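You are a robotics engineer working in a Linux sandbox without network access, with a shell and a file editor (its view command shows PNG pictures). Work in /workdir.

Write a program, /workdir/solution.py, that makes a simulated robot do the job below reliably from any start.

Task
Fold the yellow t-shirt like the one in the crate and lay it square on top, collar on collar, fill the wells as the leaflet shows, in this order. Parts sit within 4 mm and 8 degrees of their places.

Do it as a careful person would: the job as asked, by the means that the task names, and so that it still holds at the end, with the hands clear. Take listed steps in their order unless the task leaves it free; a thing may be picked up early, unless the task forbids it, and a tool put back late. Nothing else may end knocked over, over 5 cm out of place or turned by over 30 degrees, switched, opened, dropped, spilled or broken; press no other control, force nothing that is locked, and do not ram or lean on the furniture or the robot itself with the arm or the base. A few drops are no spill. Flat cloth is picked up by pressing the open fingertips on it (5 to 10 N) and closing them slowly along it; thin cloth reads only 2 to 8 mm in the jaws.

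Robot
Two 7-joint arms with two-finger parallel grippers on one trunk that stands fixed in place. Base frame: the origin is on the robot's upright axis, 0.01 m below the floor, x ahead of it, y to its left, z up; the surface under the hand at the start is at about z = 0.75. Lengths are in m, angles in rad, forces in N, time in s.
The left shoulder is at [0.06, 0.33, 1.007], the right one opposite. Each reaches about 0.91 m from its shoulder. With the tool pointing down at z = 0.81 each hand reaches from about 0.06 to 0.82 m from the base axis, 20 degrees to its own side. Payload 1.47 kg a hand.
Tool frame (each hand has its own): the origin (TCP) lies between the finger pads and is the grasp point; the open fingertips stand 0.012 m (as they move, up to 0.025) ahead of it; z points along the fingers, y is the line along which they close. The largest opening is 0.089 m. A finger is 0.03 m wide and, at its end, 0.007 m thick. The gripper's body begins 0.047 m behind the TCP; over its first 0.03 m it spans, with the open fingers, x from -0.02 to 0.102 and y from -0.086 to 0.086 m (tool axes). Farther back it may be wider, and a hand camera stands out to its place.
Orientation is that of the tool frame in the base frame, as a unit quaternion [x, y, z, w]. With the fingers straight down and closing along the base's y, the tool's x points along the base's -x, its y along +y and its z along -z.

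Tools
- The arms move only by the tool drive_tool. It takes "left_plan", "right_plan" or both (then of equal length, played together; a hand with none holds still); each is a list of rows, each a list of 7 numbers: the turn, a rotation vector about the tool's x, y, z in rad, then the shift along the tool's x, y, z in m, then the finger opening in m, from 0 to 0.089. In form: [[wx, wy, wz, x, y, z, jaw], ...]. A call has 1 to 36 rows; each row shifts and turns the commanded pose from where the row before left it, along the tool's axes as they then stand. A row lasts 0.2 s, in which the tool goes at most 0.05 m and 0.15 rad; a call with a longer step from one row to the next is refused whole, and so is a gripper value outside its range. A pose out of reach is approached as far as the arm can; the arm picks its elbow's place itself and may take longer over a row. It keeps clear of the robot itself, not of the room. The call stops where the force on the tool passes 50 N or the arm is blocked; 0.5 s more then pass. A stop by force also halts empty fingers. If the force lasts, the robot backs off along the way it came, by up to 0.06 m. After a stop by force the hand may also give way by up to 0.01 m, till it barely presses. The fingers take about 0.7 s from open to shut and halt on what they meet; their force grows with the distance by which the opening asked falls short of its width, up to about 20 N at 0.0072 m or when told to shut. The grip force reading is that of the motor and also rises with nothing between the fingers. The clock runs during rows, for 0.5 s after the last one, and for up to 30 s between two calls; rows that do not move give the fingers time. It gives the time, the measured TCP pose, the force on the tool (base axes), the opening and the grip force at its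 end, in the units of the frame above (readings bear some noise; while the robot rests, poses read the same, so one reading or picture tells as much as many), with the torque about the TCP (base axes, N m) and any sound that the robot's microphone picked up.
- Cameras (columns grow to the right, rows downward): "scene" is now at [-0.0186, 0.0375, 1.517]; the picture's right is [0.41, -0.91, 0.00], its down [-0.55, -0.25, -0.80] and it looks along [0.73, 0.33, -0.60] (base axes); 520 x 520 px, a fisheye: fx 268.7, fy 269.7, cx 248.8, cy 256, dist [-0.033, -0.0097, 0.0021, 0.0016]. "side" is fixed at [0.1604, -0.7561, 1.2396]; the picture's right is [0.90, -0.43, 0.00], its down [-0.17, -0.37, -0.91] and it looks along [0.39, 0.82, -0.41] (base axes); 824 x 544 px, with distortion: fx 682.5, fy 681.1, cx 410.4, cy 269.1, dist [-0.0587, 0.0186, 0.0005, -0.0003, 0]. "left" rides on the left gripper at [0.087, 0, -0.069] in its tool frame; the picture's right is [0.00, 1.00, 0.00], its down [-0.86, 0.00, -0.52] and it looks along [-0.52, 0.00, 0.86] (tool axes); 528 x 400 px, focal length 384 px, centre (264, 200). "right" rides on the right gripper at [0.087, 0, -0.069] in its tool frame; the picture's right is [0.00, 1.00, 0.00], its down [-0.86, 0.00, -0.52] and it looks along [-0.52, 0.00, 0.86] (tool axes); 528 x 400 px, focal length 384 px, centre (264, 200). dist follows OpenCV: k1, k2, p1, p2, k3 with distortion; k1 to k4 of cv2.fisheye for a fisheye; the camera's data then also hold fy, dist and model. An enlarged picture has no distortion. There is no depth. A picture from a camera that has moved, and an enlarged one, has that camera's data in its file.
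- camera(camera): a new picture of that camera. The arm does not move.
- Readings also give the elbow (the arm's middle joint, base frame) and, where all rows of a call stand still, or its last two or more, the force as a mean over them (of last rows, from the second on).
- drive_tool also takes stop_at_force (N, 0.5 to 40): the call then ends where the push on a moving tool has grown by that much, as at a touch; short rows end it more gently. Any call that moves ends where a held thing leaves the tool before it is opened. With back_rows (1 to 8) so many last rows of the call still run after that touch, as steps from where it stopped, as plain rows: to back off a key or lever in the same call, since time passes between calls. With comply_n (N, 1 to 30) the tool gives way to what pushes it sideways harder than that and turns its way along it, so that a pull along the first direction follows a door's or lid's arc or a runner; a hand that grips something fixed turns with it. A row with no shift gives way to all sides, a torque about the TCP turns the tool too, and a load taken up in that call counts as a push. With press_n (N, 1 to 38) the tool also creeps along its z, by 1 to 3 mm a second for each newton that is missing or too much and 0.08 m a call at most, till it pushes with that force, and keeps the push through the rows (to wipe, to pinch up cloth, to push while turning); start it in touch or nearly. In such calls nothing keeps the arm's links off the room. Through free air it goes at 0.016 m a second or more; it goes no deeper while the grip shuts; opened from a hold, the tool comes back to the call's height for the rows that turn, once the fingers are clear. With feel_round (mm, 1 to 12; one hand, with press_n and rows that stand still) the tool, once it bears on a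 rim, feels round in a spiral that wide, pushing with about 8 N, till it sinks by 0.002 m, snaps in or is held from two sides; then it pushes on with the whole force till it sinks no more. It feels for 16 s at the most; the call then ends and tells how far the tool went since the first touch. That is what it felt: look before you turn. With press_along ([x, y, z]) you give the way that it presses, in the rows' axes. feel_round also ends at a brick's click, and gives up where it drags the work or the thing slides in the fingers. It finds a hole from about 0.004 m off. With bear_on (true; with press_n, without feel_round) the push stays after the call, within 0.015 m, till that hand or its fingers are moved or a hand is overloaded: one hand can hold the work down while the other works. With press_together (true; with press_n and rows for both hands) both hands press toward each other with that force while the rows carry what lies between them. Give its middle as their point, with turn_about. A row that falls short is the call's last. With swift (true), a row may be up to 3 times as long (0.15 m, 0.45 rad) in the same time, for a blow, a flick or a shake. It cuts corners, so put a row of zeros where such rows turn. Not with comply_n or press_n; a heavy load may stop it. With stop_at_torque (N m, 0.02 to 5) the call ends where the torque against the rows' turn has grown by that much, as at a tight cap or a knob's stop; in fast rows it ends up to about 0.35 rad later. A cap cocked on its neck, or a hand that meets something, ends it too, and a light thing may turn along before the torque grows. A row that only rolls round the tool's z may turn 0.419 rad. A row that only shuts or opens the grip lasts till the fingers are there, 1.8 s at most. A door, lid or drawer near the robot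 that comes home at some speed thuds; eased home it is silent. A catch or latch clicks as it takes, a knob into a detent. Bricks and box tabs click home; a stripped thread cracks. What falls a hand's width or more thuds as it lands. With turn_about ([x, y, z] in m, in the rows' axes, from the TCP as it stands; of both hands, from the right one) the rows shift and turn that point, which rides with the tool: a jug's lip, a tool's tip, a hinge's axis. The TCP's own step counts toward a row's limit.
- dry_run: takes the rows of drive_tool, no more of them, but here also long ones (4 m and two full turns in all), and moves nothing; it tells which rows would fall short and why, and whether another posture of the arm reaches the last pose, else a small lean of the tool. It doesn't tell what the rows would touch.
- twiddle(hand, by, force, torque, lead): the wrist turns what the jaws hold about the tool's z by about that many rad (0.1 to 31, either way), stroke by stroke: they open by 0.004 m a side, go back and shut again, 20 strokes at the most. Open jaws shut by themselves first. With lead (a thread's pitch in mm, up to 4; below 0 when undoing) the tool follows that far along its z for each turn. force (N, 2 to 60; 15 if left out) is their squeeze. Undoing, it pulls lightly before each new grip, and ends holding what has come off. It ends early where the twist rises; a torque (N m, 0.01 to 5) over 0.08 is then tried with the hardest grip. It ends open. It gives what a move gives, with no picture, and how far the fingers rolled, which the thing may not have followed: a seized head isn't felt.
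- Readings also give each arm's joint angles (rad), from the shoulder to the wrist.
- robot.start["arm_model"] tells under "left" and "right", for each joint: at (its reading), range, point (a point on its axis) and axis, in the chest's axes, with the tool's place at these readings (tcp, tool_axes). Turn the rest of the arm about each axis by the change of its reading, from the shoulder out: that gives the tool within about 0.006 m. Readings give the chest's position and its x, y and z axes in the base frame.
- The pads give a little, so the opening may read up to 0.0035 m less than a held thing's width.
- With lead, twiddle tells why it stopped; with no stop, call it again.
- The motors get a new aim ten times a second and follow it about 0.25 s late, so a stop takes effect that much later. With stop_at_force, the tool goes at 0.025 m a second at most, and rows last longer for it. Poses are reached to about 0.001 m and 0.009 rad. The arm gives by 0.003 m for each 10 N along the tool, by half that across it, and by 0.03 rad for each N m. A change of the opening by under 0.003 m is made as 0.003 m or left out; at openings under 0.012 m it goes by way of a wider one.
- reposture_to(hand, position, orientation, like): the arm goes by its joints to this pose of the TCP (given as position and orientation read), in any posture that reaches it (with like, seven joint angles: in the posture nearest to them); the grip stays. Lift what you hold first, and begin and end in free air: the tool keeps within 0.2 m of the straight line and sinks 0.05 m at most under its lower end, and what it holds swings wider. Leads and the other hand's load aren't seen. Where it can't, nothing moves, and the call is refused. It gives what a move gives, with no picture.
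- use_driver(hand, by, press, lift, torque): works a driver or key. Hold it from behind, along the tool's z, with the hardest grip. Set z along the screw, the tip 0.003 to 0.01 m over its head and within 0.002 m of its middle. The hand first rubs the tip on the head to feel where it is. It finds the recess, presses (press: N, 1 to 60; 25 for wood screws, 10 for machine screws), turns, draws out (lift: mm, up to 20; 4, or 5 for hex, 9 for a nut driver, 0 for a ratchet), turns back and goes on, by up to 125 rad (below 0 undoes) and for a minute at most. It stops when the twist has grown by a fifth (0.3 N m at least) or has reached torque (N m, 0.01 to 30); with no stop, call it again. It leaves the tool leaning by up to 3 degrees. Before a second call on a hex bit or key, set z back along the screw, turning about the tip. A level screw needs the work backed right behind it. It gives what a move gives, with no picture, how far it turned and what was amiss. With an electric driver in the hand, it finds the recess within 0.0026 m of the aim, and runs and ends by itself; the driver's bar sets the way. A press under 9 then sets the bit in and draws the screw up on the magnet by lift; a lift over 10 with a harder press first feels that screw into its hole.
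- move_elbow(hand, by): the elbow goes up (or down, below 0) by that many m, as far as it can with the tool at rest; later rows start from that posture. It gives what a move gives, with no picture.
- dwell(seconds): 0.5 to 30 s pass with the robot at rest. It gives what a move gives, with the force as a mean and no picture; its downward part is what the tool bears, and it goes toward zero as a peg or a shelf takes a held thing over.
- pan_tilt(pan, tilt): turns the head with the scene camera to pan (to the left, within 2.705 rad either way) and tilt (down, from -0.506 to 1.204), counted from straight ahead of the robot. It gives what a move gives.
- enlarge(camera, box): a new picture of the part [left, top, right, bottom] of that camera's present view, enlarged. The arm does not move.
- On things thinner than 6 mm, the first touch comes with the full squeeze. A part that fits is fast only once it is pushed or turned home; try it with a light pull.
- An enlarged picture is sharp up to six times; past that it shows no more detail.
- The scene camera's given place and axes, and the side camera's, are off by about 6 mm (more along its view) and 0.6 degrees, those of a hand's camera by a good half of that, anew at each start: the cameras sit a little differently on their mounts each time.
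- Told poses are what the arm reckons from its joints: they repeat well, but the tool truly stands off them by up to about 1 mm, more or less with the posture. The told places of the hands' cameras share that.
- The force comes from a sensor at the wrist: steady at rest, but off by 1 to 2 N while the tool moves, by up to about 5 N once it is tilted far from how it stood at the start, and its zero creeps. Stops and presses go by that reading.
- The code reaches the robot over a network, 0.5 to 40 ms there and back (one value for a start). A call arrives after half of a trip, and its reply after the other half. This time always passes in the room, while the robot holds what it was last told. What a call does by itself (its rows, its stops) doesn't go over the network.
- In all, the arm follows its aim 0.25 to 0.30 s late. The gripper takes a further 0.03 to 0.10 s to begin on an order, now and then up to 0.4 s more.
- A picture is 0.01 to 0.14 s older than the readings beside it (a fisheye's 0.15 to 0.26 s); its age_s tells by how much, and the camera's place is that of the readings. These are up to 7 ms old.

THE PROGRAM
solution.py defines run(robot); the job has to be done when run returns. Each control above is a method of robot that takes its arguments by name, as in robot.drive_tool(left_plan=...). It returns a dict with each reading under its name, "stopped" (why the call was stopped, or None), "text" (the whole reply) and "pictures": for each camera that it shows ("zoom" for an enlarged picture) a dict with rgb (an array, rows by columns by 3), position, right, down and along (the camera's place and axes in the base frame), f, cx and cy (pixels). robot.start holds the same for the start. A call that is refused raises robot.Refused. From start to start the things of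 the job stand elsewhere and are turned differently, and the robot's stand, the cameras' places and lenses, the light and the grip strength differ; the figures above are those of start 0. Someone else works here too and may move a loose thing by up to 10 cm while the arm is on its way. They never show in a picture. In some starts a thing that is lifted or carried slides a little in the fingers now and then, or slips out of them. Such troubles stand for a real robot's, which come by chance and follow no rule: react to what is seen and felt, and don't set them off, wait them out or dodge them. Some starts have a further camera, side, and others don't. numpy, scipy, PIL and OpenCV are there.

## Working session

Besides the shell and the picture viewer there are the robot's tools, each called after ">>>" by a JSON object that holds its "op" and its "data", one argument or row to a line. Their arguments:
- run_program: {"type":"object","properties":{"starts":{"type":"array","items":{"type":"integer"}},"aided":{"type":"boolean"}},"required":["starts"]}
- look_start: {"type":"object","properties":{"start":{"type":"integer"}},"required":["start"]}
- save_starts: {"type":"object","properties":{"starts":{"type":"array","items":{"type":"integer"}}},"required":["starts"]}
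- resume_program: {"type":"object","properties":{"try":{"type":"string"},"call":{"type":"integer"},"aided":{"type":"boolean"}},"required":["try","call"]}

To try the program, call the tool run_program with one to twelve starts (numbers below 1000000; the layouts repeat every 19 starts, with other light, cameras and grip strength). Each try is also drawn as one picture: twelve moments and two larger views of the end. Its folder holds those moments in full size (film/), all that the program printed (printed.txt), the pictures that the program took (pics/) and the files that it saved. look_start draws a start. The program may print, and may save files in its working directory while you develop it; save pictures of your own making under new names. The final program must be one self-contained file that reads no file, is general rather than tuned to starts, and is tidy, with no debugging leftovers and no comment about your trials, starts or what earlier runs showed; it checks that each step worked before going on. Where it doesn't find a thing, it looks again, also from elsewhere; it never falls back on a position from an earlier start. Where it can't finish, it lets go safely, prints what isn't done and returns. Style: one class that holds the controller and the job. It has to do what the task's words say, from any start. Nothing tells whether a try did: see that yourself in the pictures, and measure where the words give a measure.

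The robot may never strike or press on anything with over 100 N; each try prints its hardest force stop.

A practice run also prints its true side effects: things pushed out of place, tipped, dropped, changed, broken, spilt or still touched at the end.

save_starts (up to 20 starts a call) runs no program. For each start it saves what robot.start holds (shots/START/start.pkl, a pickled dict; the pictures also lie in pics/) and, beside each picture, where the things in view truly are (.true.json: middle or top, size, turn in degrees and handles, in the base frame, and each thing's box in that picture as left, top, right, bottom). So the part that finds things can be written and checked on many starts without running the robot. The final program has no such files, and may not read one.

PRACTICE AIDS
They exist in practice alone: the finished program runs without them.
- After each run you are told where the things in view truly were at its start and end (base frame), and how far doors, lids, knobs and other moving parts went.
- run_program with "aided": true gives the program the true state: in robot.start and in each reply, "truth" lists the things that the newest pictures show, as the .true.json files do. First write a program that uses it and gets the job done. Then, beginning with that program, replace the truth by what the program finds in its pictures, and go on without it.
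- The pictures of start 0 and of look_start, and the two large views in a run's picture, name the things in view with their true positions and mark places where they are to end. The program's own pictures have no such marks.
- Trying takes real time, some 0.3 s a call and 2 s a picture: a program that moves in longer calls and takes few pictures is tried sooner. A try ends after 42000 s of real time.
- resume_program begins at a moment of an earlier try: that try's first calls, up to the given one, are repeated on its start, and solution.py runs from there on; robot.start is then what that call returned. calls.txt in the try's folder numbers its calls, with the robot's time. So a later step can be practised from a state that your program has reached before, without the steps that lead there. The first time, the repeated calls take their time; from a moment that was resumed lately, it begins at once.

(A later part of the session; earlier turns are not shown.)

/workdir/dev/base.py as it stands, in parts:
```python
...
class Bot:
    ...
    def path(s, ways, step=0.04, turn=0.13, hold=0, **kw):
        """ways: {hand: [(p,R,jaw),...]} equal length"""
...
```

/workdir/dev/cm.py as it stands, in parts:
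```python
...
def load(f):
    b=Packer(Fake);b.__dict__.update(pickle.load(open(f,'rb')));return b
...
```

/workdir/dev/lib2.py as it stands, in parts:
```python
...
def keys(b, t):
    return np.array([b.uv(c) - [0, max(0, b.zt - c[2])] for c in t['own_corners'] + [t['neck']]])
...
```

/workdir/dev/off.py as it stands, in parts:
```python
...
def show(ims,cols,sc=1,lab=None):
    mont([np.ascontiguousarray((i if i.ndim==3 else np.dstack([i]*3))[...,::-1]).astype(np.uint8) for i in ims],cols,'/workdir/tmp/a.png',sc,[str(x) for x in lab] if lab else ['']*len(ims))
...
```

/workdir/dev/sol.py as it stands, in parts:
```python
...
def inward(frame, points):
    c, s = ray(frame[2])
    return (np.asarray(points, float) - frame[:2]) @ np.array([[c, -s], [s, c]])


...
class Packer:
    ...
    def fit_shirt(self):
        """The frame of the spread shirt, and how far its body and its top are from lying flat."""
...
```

>>> {"op": "run_program", "data": {
  "starts": [648,649,518,615,616,713,714,715,716,717,718,719],
  "aided": true
}}

```text
start 648: the program ran to its end; ended at 294 s after 203 calls; force stops 0; side effects: farm tee is still touched; picture: runs/026_start648/film.png
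truly, at the start (base frame, m): yellow t-shirt middle [0.602, 0.454, 0.762], its own corners (two of the hem, then the upper outer ends) [[0.548, 0.428, 0.742], [0.572, 0.476, 0.738], [0.614, 0.421, 0.737], [0.592, 0.599, 0.743]], the middle of its top edge [0.64, 0.494, 0.738], 20% lying open; coffee tin middle [0.542, -0.254, 0.783], turned 74.0 degrees; honey jar middle [0.542, 0.045, 0.768], turned -117.0 degrees; nut tin middle [0.546, -0.369, 0.764], turned -167.0 degrees; soap carton middle [0.532, -0.102, 0.771], turned -70.0 degrees
truly, at the end (base frame, m): yellow t-shirt middle [0.532, 0.284, 0.719], its own corners (two of the hem, then the upper outer ends) [[0.685, 0.421, 0.744], [0.774, 0.202, 0.741], [0.526, 0.059, 0.75], [0.475, 0.482, 0.599]], the middle of its top edge [0.431, 0.291, 0.713], 58% lying open; coffee tin middle [0.542, -0.254, 0.783], turned 74.0 degrees; honey jar middle [0.623, -0.427, 0.768], turned -160.0 degrees; nut tin middle [0.546, -0.369, 0.764], turned -167.0 degrees; soap carton middle [0.532, -0.102, 0.771], turned -70.0 degrees; folded yellow t-shirt middle [0.753, -0.124, 0.754], turned -89.0 degrees; gift crate middle [0.757, -0.174, 0.754], turned -89.0 degrees
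RuntimeError('the left arm falls short')

start 649: the program ran to its end; ended at 471 s after 339 calls; force stops 0; side effects: gift crate was pushed out of place; picture: runs/026_start649/film.png
truly, at the start (base frame, m): yellow t-shirt middle [0.744, 0.413, 0.763], its own corners (two of the hem, then the upper outer ends) [[0.687, 0.395, 0.742], [0.718, 0.439, 0.739], [0.75, 0.378, 0.738], [0.757, 0.558, 0.744]], the middle of its top edge [0.787, 0.447, 0.739], 20% lying open; coffee tin middle [0.545, -0.289, 0.784], turned 40.0 degrees; honey jar middle [0.542, 0.006, 0.769], turned -80.0 degrees; nut tin middle [0.617, -0.496, 0.765], turned 163.0 degrees; soap carton middle [0.553, -0.129, 0.772], turned -69.0 degrees; folded yellow t-shirt middle [0.76, -0.182, 0.755], turned -91.0 degrees
truly, at the end (base frame, m): yellow t-shirt middle [0.708, 0.004, 0.781], its own corners (two of the hem, then the upper outer ends) [[0.751, -0.052, 0.767], [0.814, -0.14, 0.772], [0.666, 0.095, 0.76], [0.705, 0.116, 0.774]], the middle of its top edge [0.756, 0.139, 0.739], 28% lying open; coffee tin middle [0.545, -0.289, 0.784], turned 40.0 degrees; honey jar middle [0.532, -0.381, 0.769], turned -80.0 degrees; nut tin middle [0.617, -0.496, 0.765], turned 163.0 degrees; soap carton middle [0.544, -0.151, 0.772], turned 179.0 degrees; folded yellow t-shirt middle [0.761, -0.047, 0.755], turned -93.0 degrees; gift crate middle [0.763, -0.094, 0.755], turned -91.0 degrees

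start 518: the program ran to its end; ended at 442 s after 300 calls; force stops 1, the hardest at 84 N; side effects: gift crate was pushed out of place; gift crate is still touched; farm tee is still touched; picture: runs/026_start518/film.png
truly, at the start (base frame, m): yellow t-shirt middle [0.538, 0.395, 0.766], its own corners (two of the hem, then the upper outer ends) [[0.483, 0.374, 0.745], [0.511, 0.419, 0.742], [0.547, 0.361, 0.741], [0.542, 0.541, 0.747]], the middle of its top edge [0.58, 0.431, 0.742], 21% lying open; coffee tin middle [0.506, -0.328, 0.787], turned 65.0 degrees; honey jar middle [0.484, -0.128, 0.772], turned -164.0 degrees; nut tin middle [0.595, -0.529, 0.768], turned 84.0 degrees; soap carton middle [0.477, -0.244, 0.775], turned -68.0 degrees; folded yellow t-shirt middle [0.708, -0.233, 0.758], turned -88.0 degrees; gift crate middle [0.713, -0.282, 0.758], turned -87.0 degrees
truly, at the end (base frame, m): yellow t-shirt middle [0.65, 0.217, 0.753], its own corners (two of the hem, then the upper outer ends) [[0.721, 0.231, 0.749], [0.713, 0.19, 0.75], [0.686, 0.25, 0.748], [0.685, 0.179, 0.754]], the middle of its top edge [0.76, 0.218, 0.747], 27% lying open; coffee tin middle [0.506, -0.328, 0.787], turned 65.0 degrees; honey jar middle [0.502, -0.423, 0.772], turned 136.0 degrees; nut tin middle [0.595, -0.529, 0.768], turned 84.0 degrees; soap carton middle [0.477, -0.244, 0.775], turned -68.0 degrees; folded yellow t-shirt middle [0.697, -0.054, 0.758], turned -88.0 degrees; gift crate middle [0.702, -0.103, 0.758], turned -88.0 degrees; leaflet middle [1.026, -0.182, 0.873], turned -90.0 degrees
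RuntimeError('stopped in row 3 (right hand): the force on the tool passed its limit at 84 N (the readings are from after the stop); the commanded pose is now the measured one')

start 615: the program ran to its end; ended at 460 s after 325 calls; force stops 0; side effects: gift crate was pushed out of place; picture: runs/026_start615/film.png
truly, at the start (base frame, m): yellow t-shirt middle [0.672, 0.414, 0.766], its own corners (two of the hem, then the upper outer ends) [[0.614, 0.402, 0.745], [0.648, 0.443, 0.741], [0.676, 0.38, 0.741], [0.697, 0.558, 0.747]], the middle of its top edge [0.718, 0.445, 0.741], 20% lying open; coffee tin middle [0.489, -0.328, 0.787], turned -93.0 degrees; honey jar middle [0.54, 0.057, 0.772], turned 136.0 degrees; nut tin middle [0.514, -0.475, 0.768], turned -77.0 degrees; soap carton middle [0.506, -0.25, 0.775], turned 104.0 degrees; gift crate middle [0.719, -0.21, 0.758], turned -88.0 degrees; folded yellow t-shirt middle [0.714, -0.161, 0.758], turned -88.0 degrees
truly, at the end (base frame, m): yellow t-shirt middle [0.66, -0.014, 0.779], its own corners (two of the hem, then the upper outer ends) [[0.625, 0.11, 0.761], [0.671, 0.076, 0.789], [0.673, -0.159, 0.758], [0.683, 0.01, 0.789]], the middle of its top edge [0.818, -0.032, 0.77], 39% lying open; coffee tin middle [0.489, -0.328, 0.787], turned -93.0 degrees; honey jar middle [0.498, -0.14, 0.772], turned 121.0 degrees; nut tin middle [0.514, -0.475, 0.768], turned -77.0 degrees; soap carton middle [0.506, -0.25, 0.775], turned 104.0 degrees; folded yellow t-shirt middle [0.707, -0.055, 0.758], turned -89.0 degrees; gift crate middle [0.712, -0.102, 0.758], turned -88.0 degrees

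start 616: the program ran to its end; ended at 223 s after 152 calls; force stops 0; side effects: farm tee on the floor; picture: runs/026_start616/film.png
truly, at the start (base frame, m): yellow t-shirt middle [0.677, 0.432, 0.776], its own corners (two of the hem, then the upper outer ends) [[0.619, 0.421, 0.755], [0.654, 0.462, 0.751], [0.68, 0.398, 0.75], [0.706, 0.576, 0.756]], the middle of its top edge [0.724, 0.462, 0.751], 20% lying open; coffee tin middle [0.507, -0.034, 0.797], turned 165.0 degrees; honey jar middle [0.474, -0.312, 0.782], turned 176.0 degrees; nut tin middle [0.489, -0.451, 0.777], turned 61.0 degrees; soap carton middle [0.504, -0.11, 0.784], turned -134.0 degrees; gift crate middle [0.706, -0.203, 0.767], turned -91.0 degrees; folded yellow t-shirt middle [0.704, -0.153, 0.768], turned -92.0 degrees
truly, at the end (base frame, m): yellow t-shirt middle [0.46, 0.293, 0.022], its own corners (two of the hem, then the upper outer ends) [[0.4, 0.162, 0.024], [0.485, 0.014, 0.013], [0.451, 0.236, 0.054], [0.403, 0.466, 0.01]], the middle of its top edge [0.445, 0.442, 0.02], 34% lying open; coffee tin middle [0.477, -0.195, 0.797], turned 135.0 degrees; honey jar middle [0.474, -0.312, 0.782], turned 176.0 degrees; nut tin middle [0.489, -0.451, 0.777], turned 61.0 degrees; soap carton middle [0.504, -0.11, 0.784], turned -134.0 degrees
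RuntimeError('the shirt is nowhere in sight')

start 713: the program ran to its end; ended at 543 s after 384 calls; force stops 0; side effects: gift crate was pushed out of place; picture: runs/026_start713/film.png
truly, at the start (base frame, m): yellow t-shirt middle [0.598, 0.34, 0.773], its own corners (two of the hem, then the upper outer ends) [[0.54, 0.328, 0.752], [0.575, 0.369, 0.748], [0.601, 0.306, 0.747], [0.625, 0.484, 0.753]], the middle of its top edge [0.645, 0.37, 0.748], 20% lying open; coffee tin middle [0.541, 0.022, 0.794], turned 136.0 degrees; honey jar middle [0.464, -0.098, 0.779], turned 161.0 degrees; nut tin middle [0.53, -0.49, 0.774], turned -131.0 degrees; soap carton middle [0.524, -0.183, 0.781], turned 22.0 degrees
truly, at the end (base frame, m): yellow t-shirt middle [0.66, -0.027, 0.786], its own corners (two of the hem, then the upper outer ends) [[0.627, 0.105, 0.768], [0.676, 0.056, 0.784], [0.681, -0.152, 0.769], [0.672, -0.027, 0.787]], the middle of its top edge [0.819, -0.034, 0.777], 38% lying open; coffee tin middle [0.517, -0.359, 0.794], turned 105.0 degrees; honey jar middle [0.511, -0.269, 0.779], turned -169.0 degrees; nut tin middle [0.53, -0.49, 0.774], turned -131.0 degrees; soap carton middle [0.524, -0.183, 0.781], turned 22.0 degrees; folded yellow t-shirt middle [0.713, -0.051, 0.765], turned -89.0 degrees; gift crate middle [0.718, -0.098, 0.764], turned -88.0 degrees

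start 714: the program ran to its end; ended at 528 s after 378 calls; force stops 0; side effects: gift crate was pushed out of place; picture: runs/026_start714/film.png
truly, at the start (base frame, m): yellow t-shirt middle [0.705, 0.412, 0.757], its own corners (two of the hem, then the upper outer ends) [[0.645, 0.411, 0.736], [0.687, 0.445, 0.732], [0.702, 0.378, 0.732], [0.758, 0.549, 0.737]], the middle of its top edge [0.757, 0.433, 0.732], 20% lying open; coffee tin middle [0.44, -0.295, 0.778], turned 148.0 degrees; honey jar middle [0.51, 0.01, 0.763], turned 116.0 degrees; nut tin middle [0.447, -0.385, 0.758], turned 163.0 degrees; soap carton middle [0.498, -0.098, 0.765], turned 44.0 degrees; folded yellow t-shirt middle [0.703, -0.184, 0.749], turned -94.0 degrees; gift crate middle [0.703, -0.234, 0.748], turned -94.0 degrees
truly, at the end (base frame, m): yellow t-shirt middle [0.658, -0.031, 0.769], its own corners (two of the hem, then the upper outer ends) [[0.598, 0.106, 0.77], [0.621, 0.055, 0.768], [0.67, -0.103, 0.76], [0.669, 0.026, 0.77]], the middle of its top edge [0.827, -0.063, 0.761], 40% lying open; coffee tin middle [0.44, -0.295, 0.778], turned 148.0 degrees; honey jar middle [0.485, -0.214, 0.763], turned 86.0 degrees; nut tin middle [0.447, -0.385, 0.758], turned 163.0 degrees; soap carton middle [0.49, -0.135, 0.765], turned -4.0 degrees; folded yellow t-shirt middle [0.709, -0.058, 0.749], turned -96.0 degrees; gift crate middle [0.709, -0.104, 0.748], turned -94.0 degrees

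start 715: the program ran to its end; ended at 445 s after 329 calls; force stops 0; side effects: gift crate was pushed out of place; picture: runs/026_start715/film.png
truly, at the start (base frame, m): yellow t-shirt middle [0.618, 0.437, 0.76], its own corners (two of the hem, then the upper outer ends) [[0.559, 0.429, 0.739], [0.597, 0.467, 0.735], [0.619, 0.402, 0.735], [0.654, 0.578, 0.741]], the middle of its top edge [0.667, 0.464, 0.735], 20% lying open; coffee tin middle [0.539, -0.23, 0.781], turned -155.0 degrees; honey jar middle [0.549, -0.112, 0.766], turned 104.0 degrees; nut tin middle [0.532, -0.397, 0.762], turned -76.0 degrees; soap carton middle [0.554, -0.036, 0.769], turned 80.0 degrees
truly, at the end (base frame, m): yellow t-shirt middle [0.687, -0.014, 0.772], its own corners (two of the hem, then the upper outer ends) [[0.628, 0.116, 0.763], [0.655, 0.076, 0.779], [0.716, -0.157, 0.746], [0.73, 0.053, 0.768]], the middle of its top edge [0.862, -0.044, 0.765], 42% lying open; coffee tin middle [0.539, -0.23, 0.781], turned -155.0 degrees; honey jar middle [0.549, -0.112, 0.766], turned 104.0 degrees; nut tin middle [0.532, -0.397, 0.762], turned -76.0 degrees; soap carton middle [0.631, -0.408, 0.769], turned 0.0 degrees; folded yellow t-shirt middle [0.742, -0.05, 0.752], turned -91.0 degrees; gift crate middle [0.745, -0.099, 0.752], turned -90.0 degrees

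start 716: the program ran to its end; ended at 308 s after 212 calls; force stops 0; side effects: none; picture: runs/026_start716/film.png
truly, at the start (base frame, m): yellow t-shirt middle [0.67, 0.317, 0.766], its own corners (two of the hem, then the upper outer ends) [[0.611, 0.313, 0.745], [0.65, 0.349, 0.741], [0.669, 0.282, 0.74], [0.715, 0.456, 0.746]], the middle of its top edge [0.72, 0.341, 0.741], 21% lying open; coffee tin middle [0.466, -0.247, 0.787], turned -179.0 degrees; honey jar middle [0.444, -0.131, 0.772], turned -75.0 degrees; nut tin middle [0.41, -0.386, 0.767], turned -109.0 degrees; soap carton middle [0.461, -0.025, 0.774], turned 100.0 degrees; gift crate middle [0.663, -0.278, 0.757], turned -95.0 degrees; folded yellow t-shirt middle [0.664, -0.228, 0.758], turned -96.0 degrees
truly, at the end (base frame, m): yellow t-shirt middle [0.567, 0.225, 0.745], its own corners (two of the hem, then the upper outer ends) [[0.823, 0.369, 0.747], [0.773, 0.036, 0.746], [0.446, -0.021, 0.757], [0.468, 0.504, 0.758]], the middle of its top edge [0.541, 0.235, 0.745], 76% lying open; coffee tin middle [0.466, -0.247, 0.787], turned -179.0 degrees; honey jar middle [0.433, -0.475, 0.772], turned -120.0 degrees; nut tin middle [0.41, -0.386, 0.767], turned -109.0 degrees; soap carton middle [0.51, -0.522, 0.774], turned -5.0 degrees
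RuntimeError('the shirt does not come to lie flat')

start 717: the program ran to its end; ended at 441 s after 320 calls; force stops 0; side effects: gift crate was pushed out of place; picture: runs/026_start717/film.png
truly, at the start (base frame, m): yellow t-shirt middle [0.624, 0.377, 0.772], its own corners (two of the hem, then the upper outer ends) [[0.581, 0.337, 0.751], [0.589, 0.39, 0.747], [0.645, 0.349, 0.747], [0.572, 0.514, 0.753]], the middle of its top edge [0.648, 0.427, 0.747], 20% lying open; coffee tin middle [0.472, -0.267, 0.793], turned 8.0 degrees; honey jar middle [0.559, 0.149, 0.778], turned 93.0 degrees; nut tin middle [0.564, -0.444, 0.773], turned 86.0 degrees; soap carton middle [0.476, -0.149, 0.78], turned 85.0 degrees; folded yellow t-shirt middle [0.709, -0.148, 0.764], turned -93.0 degrees; gift crate middle [0.71, -0.198, 0.763], turned -92.0 degrees
truly, at the end (base frame, m): yellow t-shirt middle [0.664, 0.008, 0.785], its own corners (two of the hem, then the upper outer ends) [[0.65, 0.153, 0.751], [0.719, 0.131, 0.766], [0.629, -0.186, 0.768], [0.667, 0.004, 0.784]], the middle of its top edge [0.81, -0.043, 0.776], 40% lying open; coffee tin middle [0.472, -0.267, 0.793], turned 8.0 degrees; honey jar middle [0.484, -0.36, 0.778], turned 18.0 degrees; nut tin middle [0.564, -0.444, 0.773], turned 86.0 degrees; soap carton middle [0.476, -0.149, 0.78], turned 85.0 degrees; folded yellow t-shirt middle [0.709, -0.06, 0.764], turned -94.0 degrees; gift crate middle [0.71, -0.108, 0.763], turned -93.0 degrees

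start 718: the program ran to its end; ended at 412 s after 298 calls; force stops 0; side effects: gift crate was pushed out of place; picture: runs/026_start718/film.png
truly, at the start (base frame, m): yellow t-shirt middle [0.639, 0.482, 0.758], its own corners (two of the hem, then the upper outer ends) [[0.589, 0.449, 0.737], [0.607, 0.5, 0.733], [0.655, 0.451, 0.733], [0.612, 0.625, 0.739]], the middle of its top edge [0.672, 0.527, 0.733], 20% lying open; coffee tin middle [0.524, -0.252, 0.779], turned -132.0 degrees; honey jar middle [0.527, -0.062, 0.764], turned 51.0 degrees; nut tin middle [0.542, -0.396, 0.76], turned 108.0 degrees; soap carton middle [0.551, -0.134, 0.767], turned -106.0 degrees; folded yellow t-shirt middle [0.741, -0.117, 0.75], turned -84.0 degrees; gift crate middle [0.75, -0.166, 0.75], turned -84.0 degrees
truly, at the end (base frame, m): yellow t-shirt middle [0.659, 0.289, 0.746], its own corners (two of the hem, then the upper outer ends) [[0.728, 0.314, 0.743], [0.734, 0.266, 0.748], [0.69, 0.276, 0.737], [0.688, 0.262, 0.749]], the middle of its top edge [0.77, 0.302, 0.74], 26% lying open; coffee tin middle [0.524, -0.252, 0.779], turned -132.0 degrees; honey jar middle [0.628, -0.43, 0.764], turned -24.0 degrees; nut tin middle [0.542, -0.396, 0.76], turned 108.0 degrees; soap carton middle [0.551, -0.134, 0.767], turned -106.0 degrees; folded yellow t-shirt middle [0.734, -0.05, 0.75], turned -85.0 degrees; gift crate middle [0.741, -0.099, 0.75], turned -85.0 degrees
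RuntimeError('the shirt is out of reach')

start 719: the program ran to its end; ended at 279 s after 198 calls; force stops 0; side effects: none; picture: runs/026_start719/film.png
truly, at the start (base frame, m): yellow t-shirt middle [0.749, 0.433, 0.757], its own corners (two of the hem, then the upper outer ends) [[0.69, 0.421, 0.736], [0.726, 0.462, 0.732], [0.752, 0.398, 0.732], [0.777, 0.576, 0.738]], the middle of its top edge [0.796, 0.462, 0.732], 20% lying open; coffee tin middle [0.473, -0.254, 0.778], turned 105.0 degrees; honey jar middle [0.522, -0.085, 0.763], turned -67.0 degrees; nut tin middle [0.495, -0.425, 0.759], turned 93.0 degrees; soap carton middle [0.525, -0.177, 0.766], turned -113.0 degrees; folded yellow t-shirt middle [0.721, -0.213, 0.749], turned -96.0 degrees
truly, at the end (base frame, m): yellow t-shirt middle [0.624, 0.248, 0.738], its own corners (two of the hem, then the upper outer ends) [[0.562, 0.034, 0.756], [0.714, -0.014, 0.732], [0.746, 0.334, 0.738], [0.587, 0.338, 0.737]], the middle of its top edge [0.64, 0.461, 0.732], 65% lying open; coffee tin middle [0.473, -0.254, 0.778], turned 105.0 degrees; honey jar middle [0.492, -0.338, 0.763], turned -142.0 degrees; nut tin middle [0.495, -0.425, 0.759], turned 93.0 degrees; soap carton middle [0.525, -0.177, 0.766], turned -113.0 degrees
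RuntimeError('the shirt does not come to lie flat')
```

```bash
cd /workdir; python dev/cm.py 026 all obs:1:2:3 6 0.003 -0.06,-0.05,0.54,0.72; for d in runs/026_start*; do echo "== $d"; grep -E "SHORT|REFUSED|print|Trying|FIT|HEM|BOX|transfer" $d/log.txt | tail -n +2 | tr '\n' ' '; echo; done
```

```text
== runs/026_start518
[199] print 5.9676 [220] FIT [ 0.3823  0.3021 -0.0125] 0.0084 0.028 [278] FIT [ 0.4596  0.3001 -0.0115] 0.0093 0.0106 [368] transfer [0.7782 0.3451 0.18  ] [384] HEM [ 0.3446  0.3044 -0.0649] -0.0855 [404] BOX [ 0.2478  0.3067 -0.04  ] [0.2249 0.2239] 
== runs/026_start615
[200] print 14.5032 [222] FIT [ 0.3699  0.2911 -0.0225] 0.0051 0.0284 [277] FIT [ 0.457   0.2897 -0.0062] 0.004 0.019 [362] transfer [0.7858 0.2761 0.11  ] [380] HEM [0.315  0.2741 0.0255] -0.1034 [396] BOX [0.2321 0.2708 0.09  ] [0.2322 0.2147] 
== runs/026_start616
[200] print 0.0 
== runs/026_start648
[204] FIT [ 0.2049  0.3893 -0.5448] 0.078 0.2214 [253] print 10.8485 [276] FIT [ 0.3722  0.2684 -0.0514] 0.0092 0.03 [294] SHORT left [-0.04    0.2793  0.0303] [-0.0187  0.2721  0.041 ] [0.141, 0.087, -0.016, 2.616, 0.021, 0.37, 1.681] 
== runs/026_start649
[221] print 9.8198 [242] FIT [3.837e-01 3.026e-01 2.000e-04] 0.0098 0.026 [296] FIT [0.461  0.3036 0.0028] 0.0107 0.0162 [371] transfer [0.839  0.3081 0.14  ] [388] HEM [0.2439 0.3973 0.0013] -0.16 [409] BOX [0.1827 0.3553 0.14  ] [0.2552 0.2619] 
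== runs/026_start713
[225] FIT [0.264  0.3896 0.0029] 0.1054 0.2075 [271] print 6.9955 [293] FIT [ 0.3475  0.261  -0.0902] 0.0078 0.0274 [357] FIT [0.4581 0.2906 0.0036] 0.005 0.0199 [441] transfer [0.7886 0.2995 0.13  ] [457] HEM [0.3167 0.2962 0.0331] -0.1057 [475] BOX [0.2339 0.2962 0.04  ] [0.2396 0.2123] 
== runs/026_start714
[259] print 11.0614 [281] FIT [ 0.3683  0.2913 -0.015 ] 0.0104 0.0294 [339] FIT [ 0.4575  0.2907 -0.003 ] 0.0098 0.0192 [424] transfer [0.8009 0.2916 0.13  ] [440] HEM [0.2783 0.2892 0.0064] -0.1423 [461] BOX [0.1898 0.2877 0.07  ] [0.2374 0.2123] 
== runs/026_start715
[186] print 8.318 [209] FIT [ 0.3658  0.2579 -0.0575] 0.0077 0.0221 [261] FIT [ 0.4526  0.2741 -0.0006] 0.0064 0.024 [344] transfer [0.8213 0.2171 0.06  ] [362] HEM [0.2585 0.2433 0.07  ] -0.1501 [383] BOX [0.1749 0.2348 0.09  ] [0.2391 0.2387] 
== runs/026_start716
[222] print 0.0098 [246] FIT [ 0.2855  0.2765 -0.0897] 0.008 0.024 [265] FIT [ 0.462   0.2916 -0.0027] 0.0122 0.1208 [284] print 8.3519 
== runs/026_start717
[184] print 10.5732 [205] FIT [ 0.3785  0.2983 -0.0288] 0.0062 0.036 [258] FIT [0.4551 0.2962 0.0017] 0.0066 0.0188 [338] transfer [0.8013 0.2584 0.09  ] [354] HEM [0.2743 0.2887 0.0585] -0.1356 [374] BOX [0.2002 0.2843 0.03  ] [0.2325 0.2092] 
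== runs/026_start718
[192] print 12.1827 [214] FIT [ 0.3783  0.2838 -0.0367] 0.0078 0.036 [270] FIT [ 0.4534  0.2826 -0.0329] 0.0058 0.016 [351] transfer [0.8003 0.2454 0.07  ] [367] HEM [0.3303 0.2737 0.0573] -0.0987 [388] BOX [0.2467 0.2762 0.1   ] [0.2287 0.218 ] 
== runs/026_start719
[190] print 2.6172 [212] FIT [ 0.1987  0.1438 -0.6246] 0.022 0.0338 [253] print 0.0 
```

View /workdir/tmp/a.png

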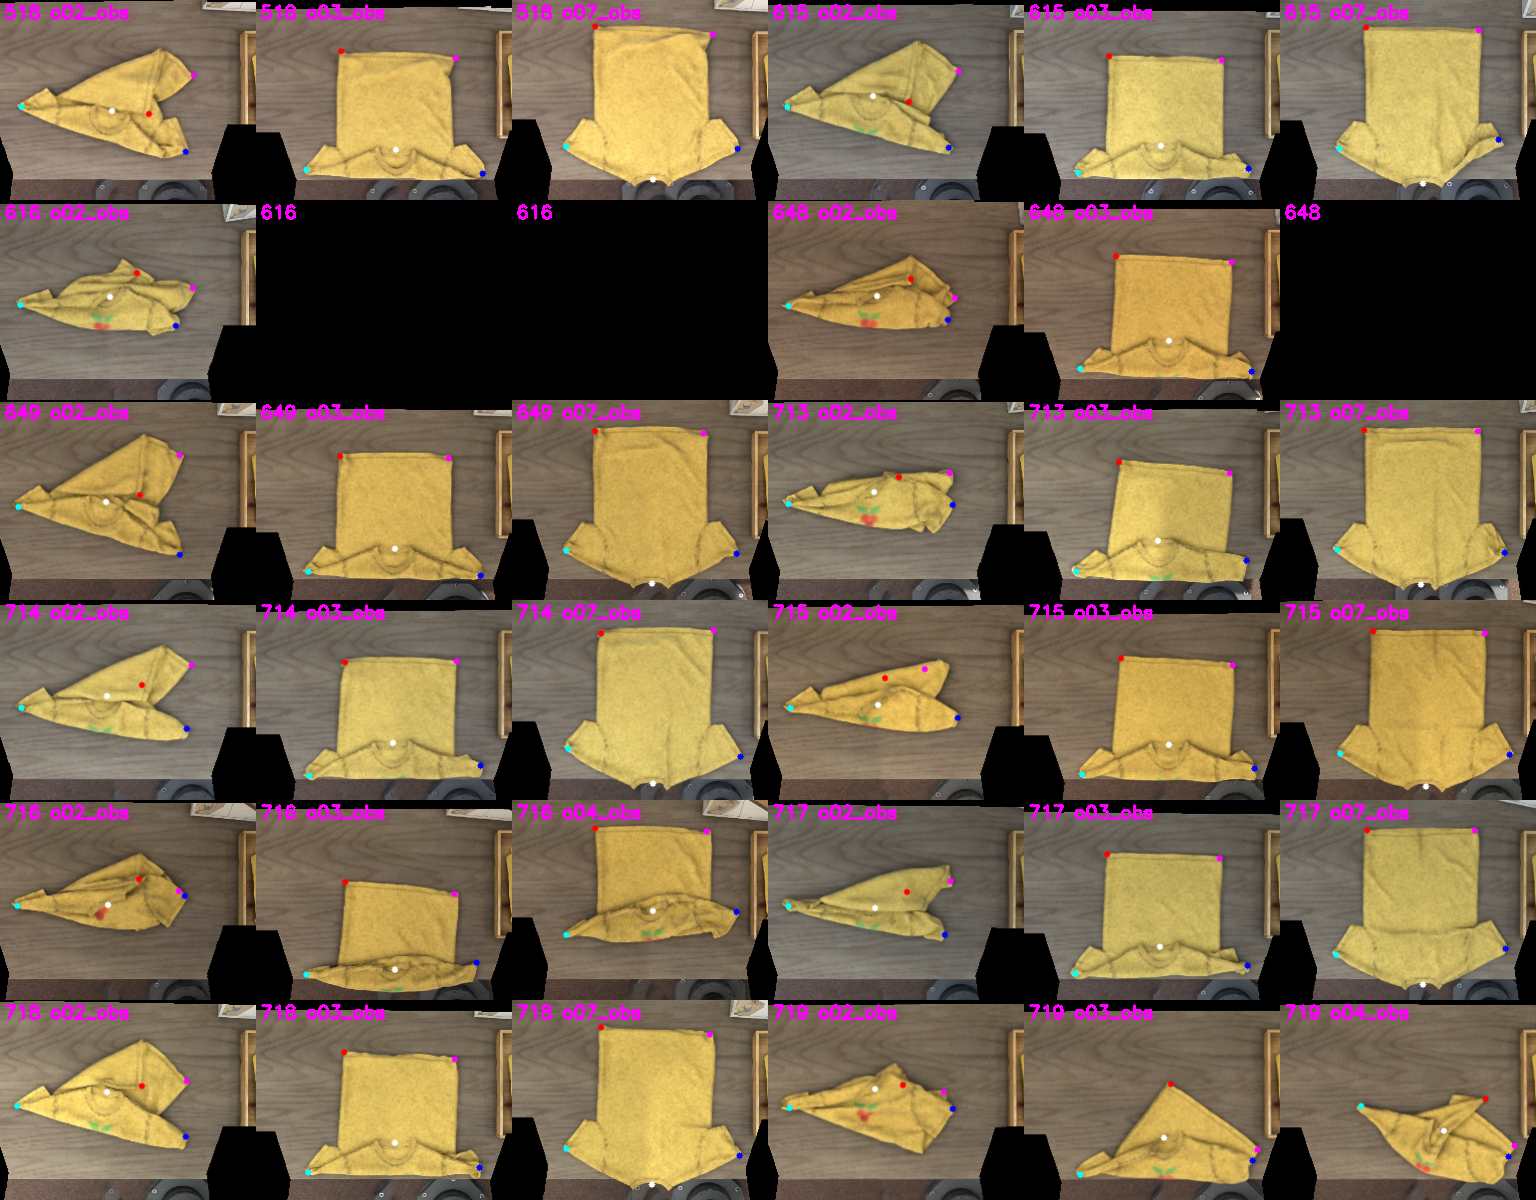

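```bash
cd /workdir && python dev/cm.py 026 518,615,649,713,714,715,717,718 obs:4:5:6:7:8,end:0 6 0.0027 -0.04,-0.08,0.5,0.6;  for s in 518 615 649 713 714 715 717 718; do head -1 runs/026_start$s/log.txt; done
```

```text
[0] {'strokes': ((0.16, 0), (0.11, 0.11), (0.1, -0.08)), 'z': 0.006, 'back': 0.03, 'order': -1, 'stroke': 2, 'rounds': 2}
[0] {'strokes': ((0.1, 0.06), (0.1, -0.06), (0.1, 0)), 'z': 0.006, 'back': 0.08, 'order': -1, 'stroke': 0, 'rounds': 2}
[0] {'strokes': ((0.1, 0.06), (0.1, -0.06), (0.1, 0)), 'z': 0.006, 'back': 0.08, 'order': 1, 'stroke': 1, 'rounds': 2}
[0] {'strokes': ((0.1, 0.06), (0.1, -0.06), (0.1, 0)), 'z': 0.006, 'back': 0.08, 'order': 1, 'stroke': 2, 'rounds': 2}
[0] {'strokes': ((0.16, 0), (0.11, 0.11), (0.1, -0.08)), 'z': 0.008, 'back': 0.03, 'order': -1, 'stroke': 0, 'rounds': 2}
[0] {'strokes': ((0.1, 0.06), (0.1, -0.06), (0.1, 0)), 'z': 0.008, 'back': 0.08, 'order': -1, 'stroke': 1, 'rounds': 2}
[0] {'strokes': ((0.1, 0.06), (0.1, -0.06), (0.1, 0)), 'z': 0.008, 'back': 0.08, 'order': 1, 'stroke': 0, 'rounds': 2}
[0] {'strokes': ((0.16, 0), (0.11, 0.11), (0.1, -0.08)), 'z': 0.008, 'back': 0.03, 'order': -1, 'stroke': 1, 'rounds': 2}
```

View /workdir/tmp/a.png

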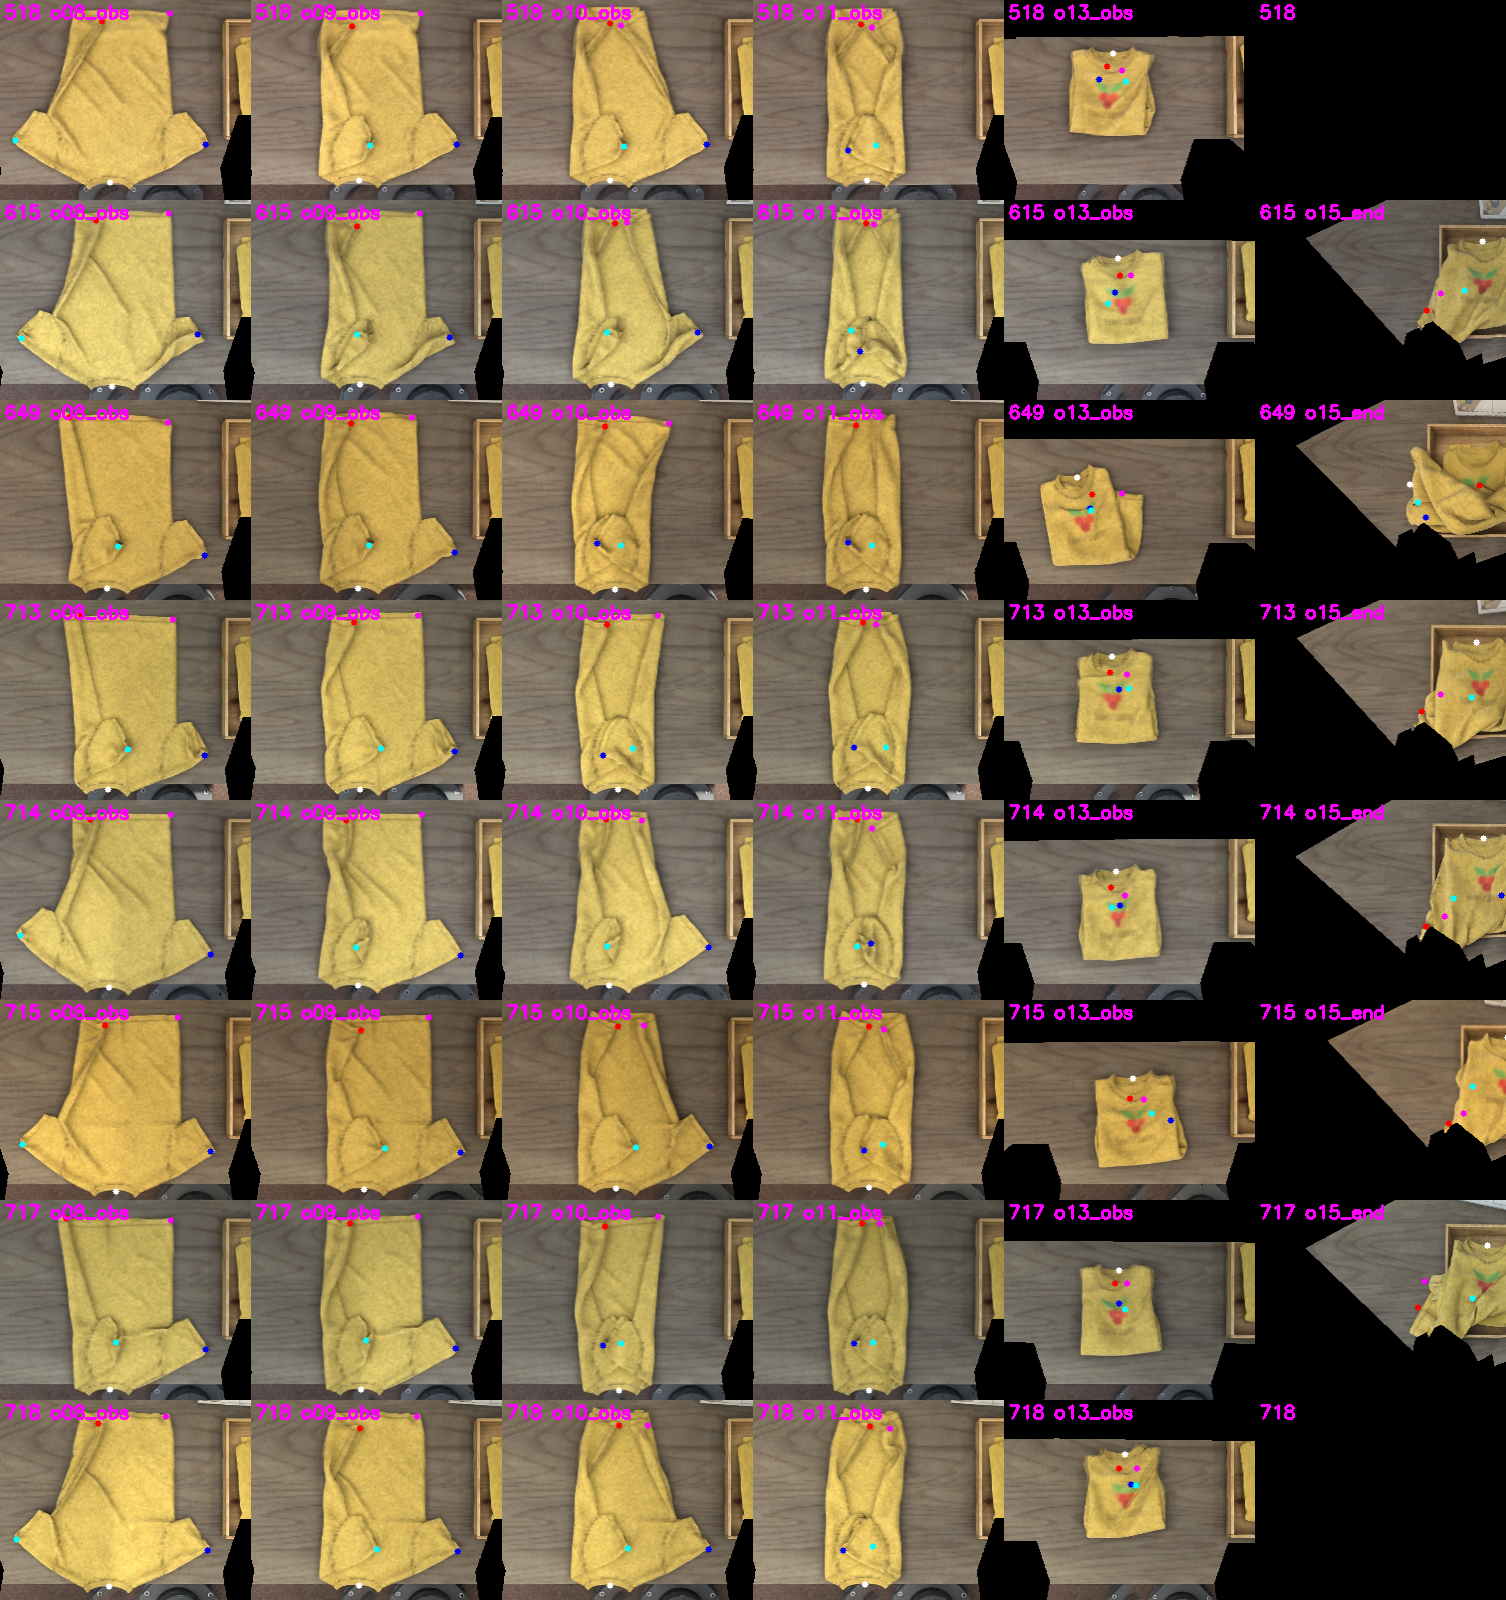

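```bash
cd /workdir && cat > dev/ol.py <<'E'
import sys;sys.path.insert(0,'/workdir/dev')
from cm import *
run=sys.argv[1]
for s in sys.argv[2].split(','):
    F=sorted(glob.glob(f'/workdir/runs/{run}_start{s}/o*_obs.pkl'))[int(sys.argv[3]):]
    fr=load(F[0]).fit_shirt()[0]
    for f in F[1:]:
        b=load(f);P=inward(fr,b.bench[b.cloth]);L=[];R=[]
        for x in (-0.02,-0.06,-0.12,-0.18,-0.24,-0.3,-0.36,-0.41):
            y=P[abs(P[:,0]-x)<0.004,1];L.append(y.max() if len(y) else 0);R.append(y.min() if len(y) else 0)
        print(s,f[-11:-8],(1000*np.array(L)).astype(int),(-1000*np.array(R)).astype(int),(1000*inward(fr,b.keys[:4,:2])).astype(int).tolist())
E
python dev/ol.py 026 649,713,717,518 3; tail -22 runs/026_start518/log.txt | cut -c1-220 | head -14; grep -A8 BOX runs/026_start713/log.txt | cut -c1-250; grep -B1 -A3 "'right': (\[0.[01]" runs/026_start713/log.txt | tail -5 | cut -c1-250
```

```text
649 o08 [136 132 126 120 115 107 101 107] [165 169 167 167 166 224 260 206] [[-7, 109], [-21, -157], [-381, -257], [-357, -23]]
649 o09 [ 96  98 102 110 115 107 101 107] [153 153 157 159 162 220 258 196] [[-23, 24], [-8, -140], [-374, -253], [-354, -22]]
649 o10 [ 90  90  94 102 109 105  99  99] [159 155 133 119 108 106 106 104] [[-31, 18], [-24, -154], [-347, 40], [-355, -24]]
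649 o11 [ 92  96 102 106 109 105  99  99] [ 89  95 101 105 104 104 106 104] [[-29, 17], [-6, -50], [-346, 39], [-355, -25]]
649 o13 [  0   0   0 174 193 181 171 159] [  0   0   0  -6  80  78  70 -23] [[-214, 59], [-214, -23], [-254, 64], [-257, 61]]
713 o08 [133 129 121 116 110 108 102 108] [166 168 170 169 167 217 249 217] [[0, 90], [-12, -158], [-378, -243], [-362, -34]]
713 o09 [ 91  97 105 118 116 110 104 108] [154 158 160 161 159 217 247 203] [[-18, 31], [0, -142], [-368, -239], [-359, -40]]
713 o10 [ 85  89  97 106 108 102  94  96] [130 124 118 109 105 103 101 103] [[-24, 24], [-1, -112], [-376, 37], [-360, -45]]
713 o11 [ 73  81  89 102 102  98  90  94] [ 88 100 110 119 117 111 103 105] [[-18, 11], [-23, -24], [-356, 36], [-357, -48]]
713 o13 [  0   0 103 106 106 110   0   0] [  0   0  88  87  97 105   0   0] [[-153, 24], [-158, -23], [-198, -1], [-197, -27]]
717 o08 [139 137 127 122 116 106 104 102] [162 168 164 163 161 223 257 183] [[-6, 124], [-11, -158], [-360, -251], [-340, -8]]
717 o09 [ 93  97 103 106 114 110 106 102] [154 158 156 157 159 221 253 179] [[-17, 35], [0, -148], [-357, -249], [-335, -6]]
717 o10 [ 87  87  95  96 104 100  94  90] [132 130 124 119 113 107 109 105] [[-25, 25], [0, -118], [-346, 31], [-341, -18]]
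717 o11 [ 71  75  85  90 100  96  92  90] [ 78  88 106 113 117 111 111 107] [[-18, 9], [-17, -39], [-342, 30], [-340, -20]]
717 o13 [ 0  0  0 92 88 92 94  0] [  0   0   0  95 101 117 119   0] [[-181, 3], [-181, -27], [-233, -6], [-251, -23]]
518 o08 [103 109 122 133 157 232 245 167] [154 150 159 164 170 245 256 176] [[-17, 23], [4, -161], [-345, -261], [-340, 255]]
518 o09 [103 111 108 107 105 102 107 109] [154 150 157 164 170 243 256 170] [[-31, 24], [4, -161], [-347, -260], [-351, -25]]
518 o10 [ 89  95  96 103 103 102 107 111] [ 94 104 123 146 164 243 254 168] [[-23, 8], [-28, -21], [-347, -258], [-354, -33]]
518 o11 [87 91 94 93 93 90 93 95] [ 96 102 105 106 106 109 116 118] [[-26, 6], [-34, -22], [-365, 37], [-353, -36]]
518 o13 [  0   0 112 113 119 120   0   0] [  0   0  95  96 110 101   0   0] [[-140, 19], [-150, -21], [-174, 39], [-178, -31]]
  File "solution.py", line 1227, in run
    _run(robot)
    ~~~~^^^^^^^
  File "solution.py", line 1219, in run
    b.lay_on_pile(P)
    ~~~~~~~~~~~~~^^^
  File "solution.py", line 1116, in lay_on_pile
    yaws = self.pinch({h: (outward(frame, [x, middle + SIDE[h] * span / 2]), frame[2] + 0.15) for h in HANDS}, 0.06, 0.3)
  File "solution.py", line 940, in pinch
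    ways = self.touch({h: self.tips_at(grips[h][0], z, tool(*poses[h]), jaw) for h in grips}, force)
  File "solution.py", line 928, in touch
    self.travel({h: (p + UP * 0.018, R, jaw) for h, (p, R, jaw) in ways.items()}, clear)
    ~~~~~~~~~~~^^^^^^^^^^^^^^^^^^^^^^^^^^^^^^^^^^^^^^^^^^^^^^^^^^^^^^^^^^^^^^^^^^^^^^^^^
  File "solution.py", line 319, in travel
[475] BOX [0.2339 0.2962 0.04  ] [0.2396 0.2123]
[492] slid False [[1.0, -3.8, 0.0], [-0.6, -1.0, 1.0]]
[505] [ 0.2826 -0.056   0.0034] [ 0.2805 -0.0591 -0.0086]
[515] touch left [0.0009 0.0001 0.0063] 1.2
[517] touch right [-0.0005 -0.      0.0069] 1.2
[518] pinch {'left': ([0.328, 0.387], [0.19, 0.3], 0.0043), 'right': ([0.335, 0.207], [0.19, 0.85], 0.0031)}
[522] lead [([-0.001, -0.001, -0.003], 0.0043, [-0.1, 0.1, 0.1, 1.7, -0.0, 1.0, 0.2]), ([0.0, 0.001, -0.003], 0.0031, [0.5, 0.7, 0.2, 1.0, -0.2, 0.9, 0.5])]
[525] lead [([-0.0, -0.0, -0.0], 0.0043, [0.3, 0.2, 0.3, 1.7, -0.1, 0.9, 0.6]), ([-0.0, 0.001, 0.001], 0.0031, [0.2, 0.0, 0.2, 1.9, -0.0, 0.9, 0.3])]
[525] TRUE hang 26min [[200, 146, 25], [227, 106, 41], [164, -90, 133], [123, 41, 144], [158, 7, 251]] 0.23 top 0.2888
[452] touch right [0.0004 0.0013 0.0039] 1.9
[454] pinch {'left': ([0.016, 0.368], [1.57, -0.0], 0.0047), 'right': ([0.016, 0.204], [-1.57, -0.0], 0.007)}
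[457] lead [([-0.001, 0.0, -0.003], 0.0035, [-0.0, 0.4, 0.0, 1.8, 0.0, 1.0, 1.6]), ([-0.0, -0.0, -0.002], 0.0066, [0.7, 0.9, -0.0, 1.0, 0.0, 1.0, 2.2])]
[457] HEM [0.3167 0.2962 0.0331] -0.1057
[457] TRUE mid 22min [[300, 313, 5], [295, 274, 17], [243, 279, 18], [207, 259, 61], [186, 304, 110]] 0.26 top 0.1318
```

```bash
cd /workdir && cat > tmp/t.py <<'E'
import sys;sys.path.insert(0,'dev')
from cm import *
ims=[]
for s in (713,714): ims.append(cv2.resize(cv2.imread(glob.glob(f'runs/026_start{s}/c*hang.png')[0])[150:450,100:496,::-1],(528,400)))
b=load('runs/026_start649/o12_mid.pkl');ims+=[s['rgb'] for s in b.shots]
F=sorted(glob.glob('runs/026_start518/film/*'));print(F)
ims+=[cv2.resize(cv2.imread(f)[...,::-1],(528,400)) for f in F[-2:]]
show(ims,3,1)
E
python tmp/t.py
```

```text
['runs/026_start518/film/00_0s.png', 'runs/026_start518/film/01_27s.png', 'runs/026_start518/film/02_55s.png', 'runs/026_start518/film/03_74s.png', 'runs/026_start518/film/04_102s.png', 'runs/026_start518/film/05_136s.png', 'runs/026_start518/film/06_174s.png', 'runs/026_start518/film/07_219s.png', 'runs/026_start518/film/08_252s.png', 'runs/026_start518/film/09_296s.png', 'runs/026_start518/film/10_367s.png', 'runs/026_start518/film/11_442s.png']
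```

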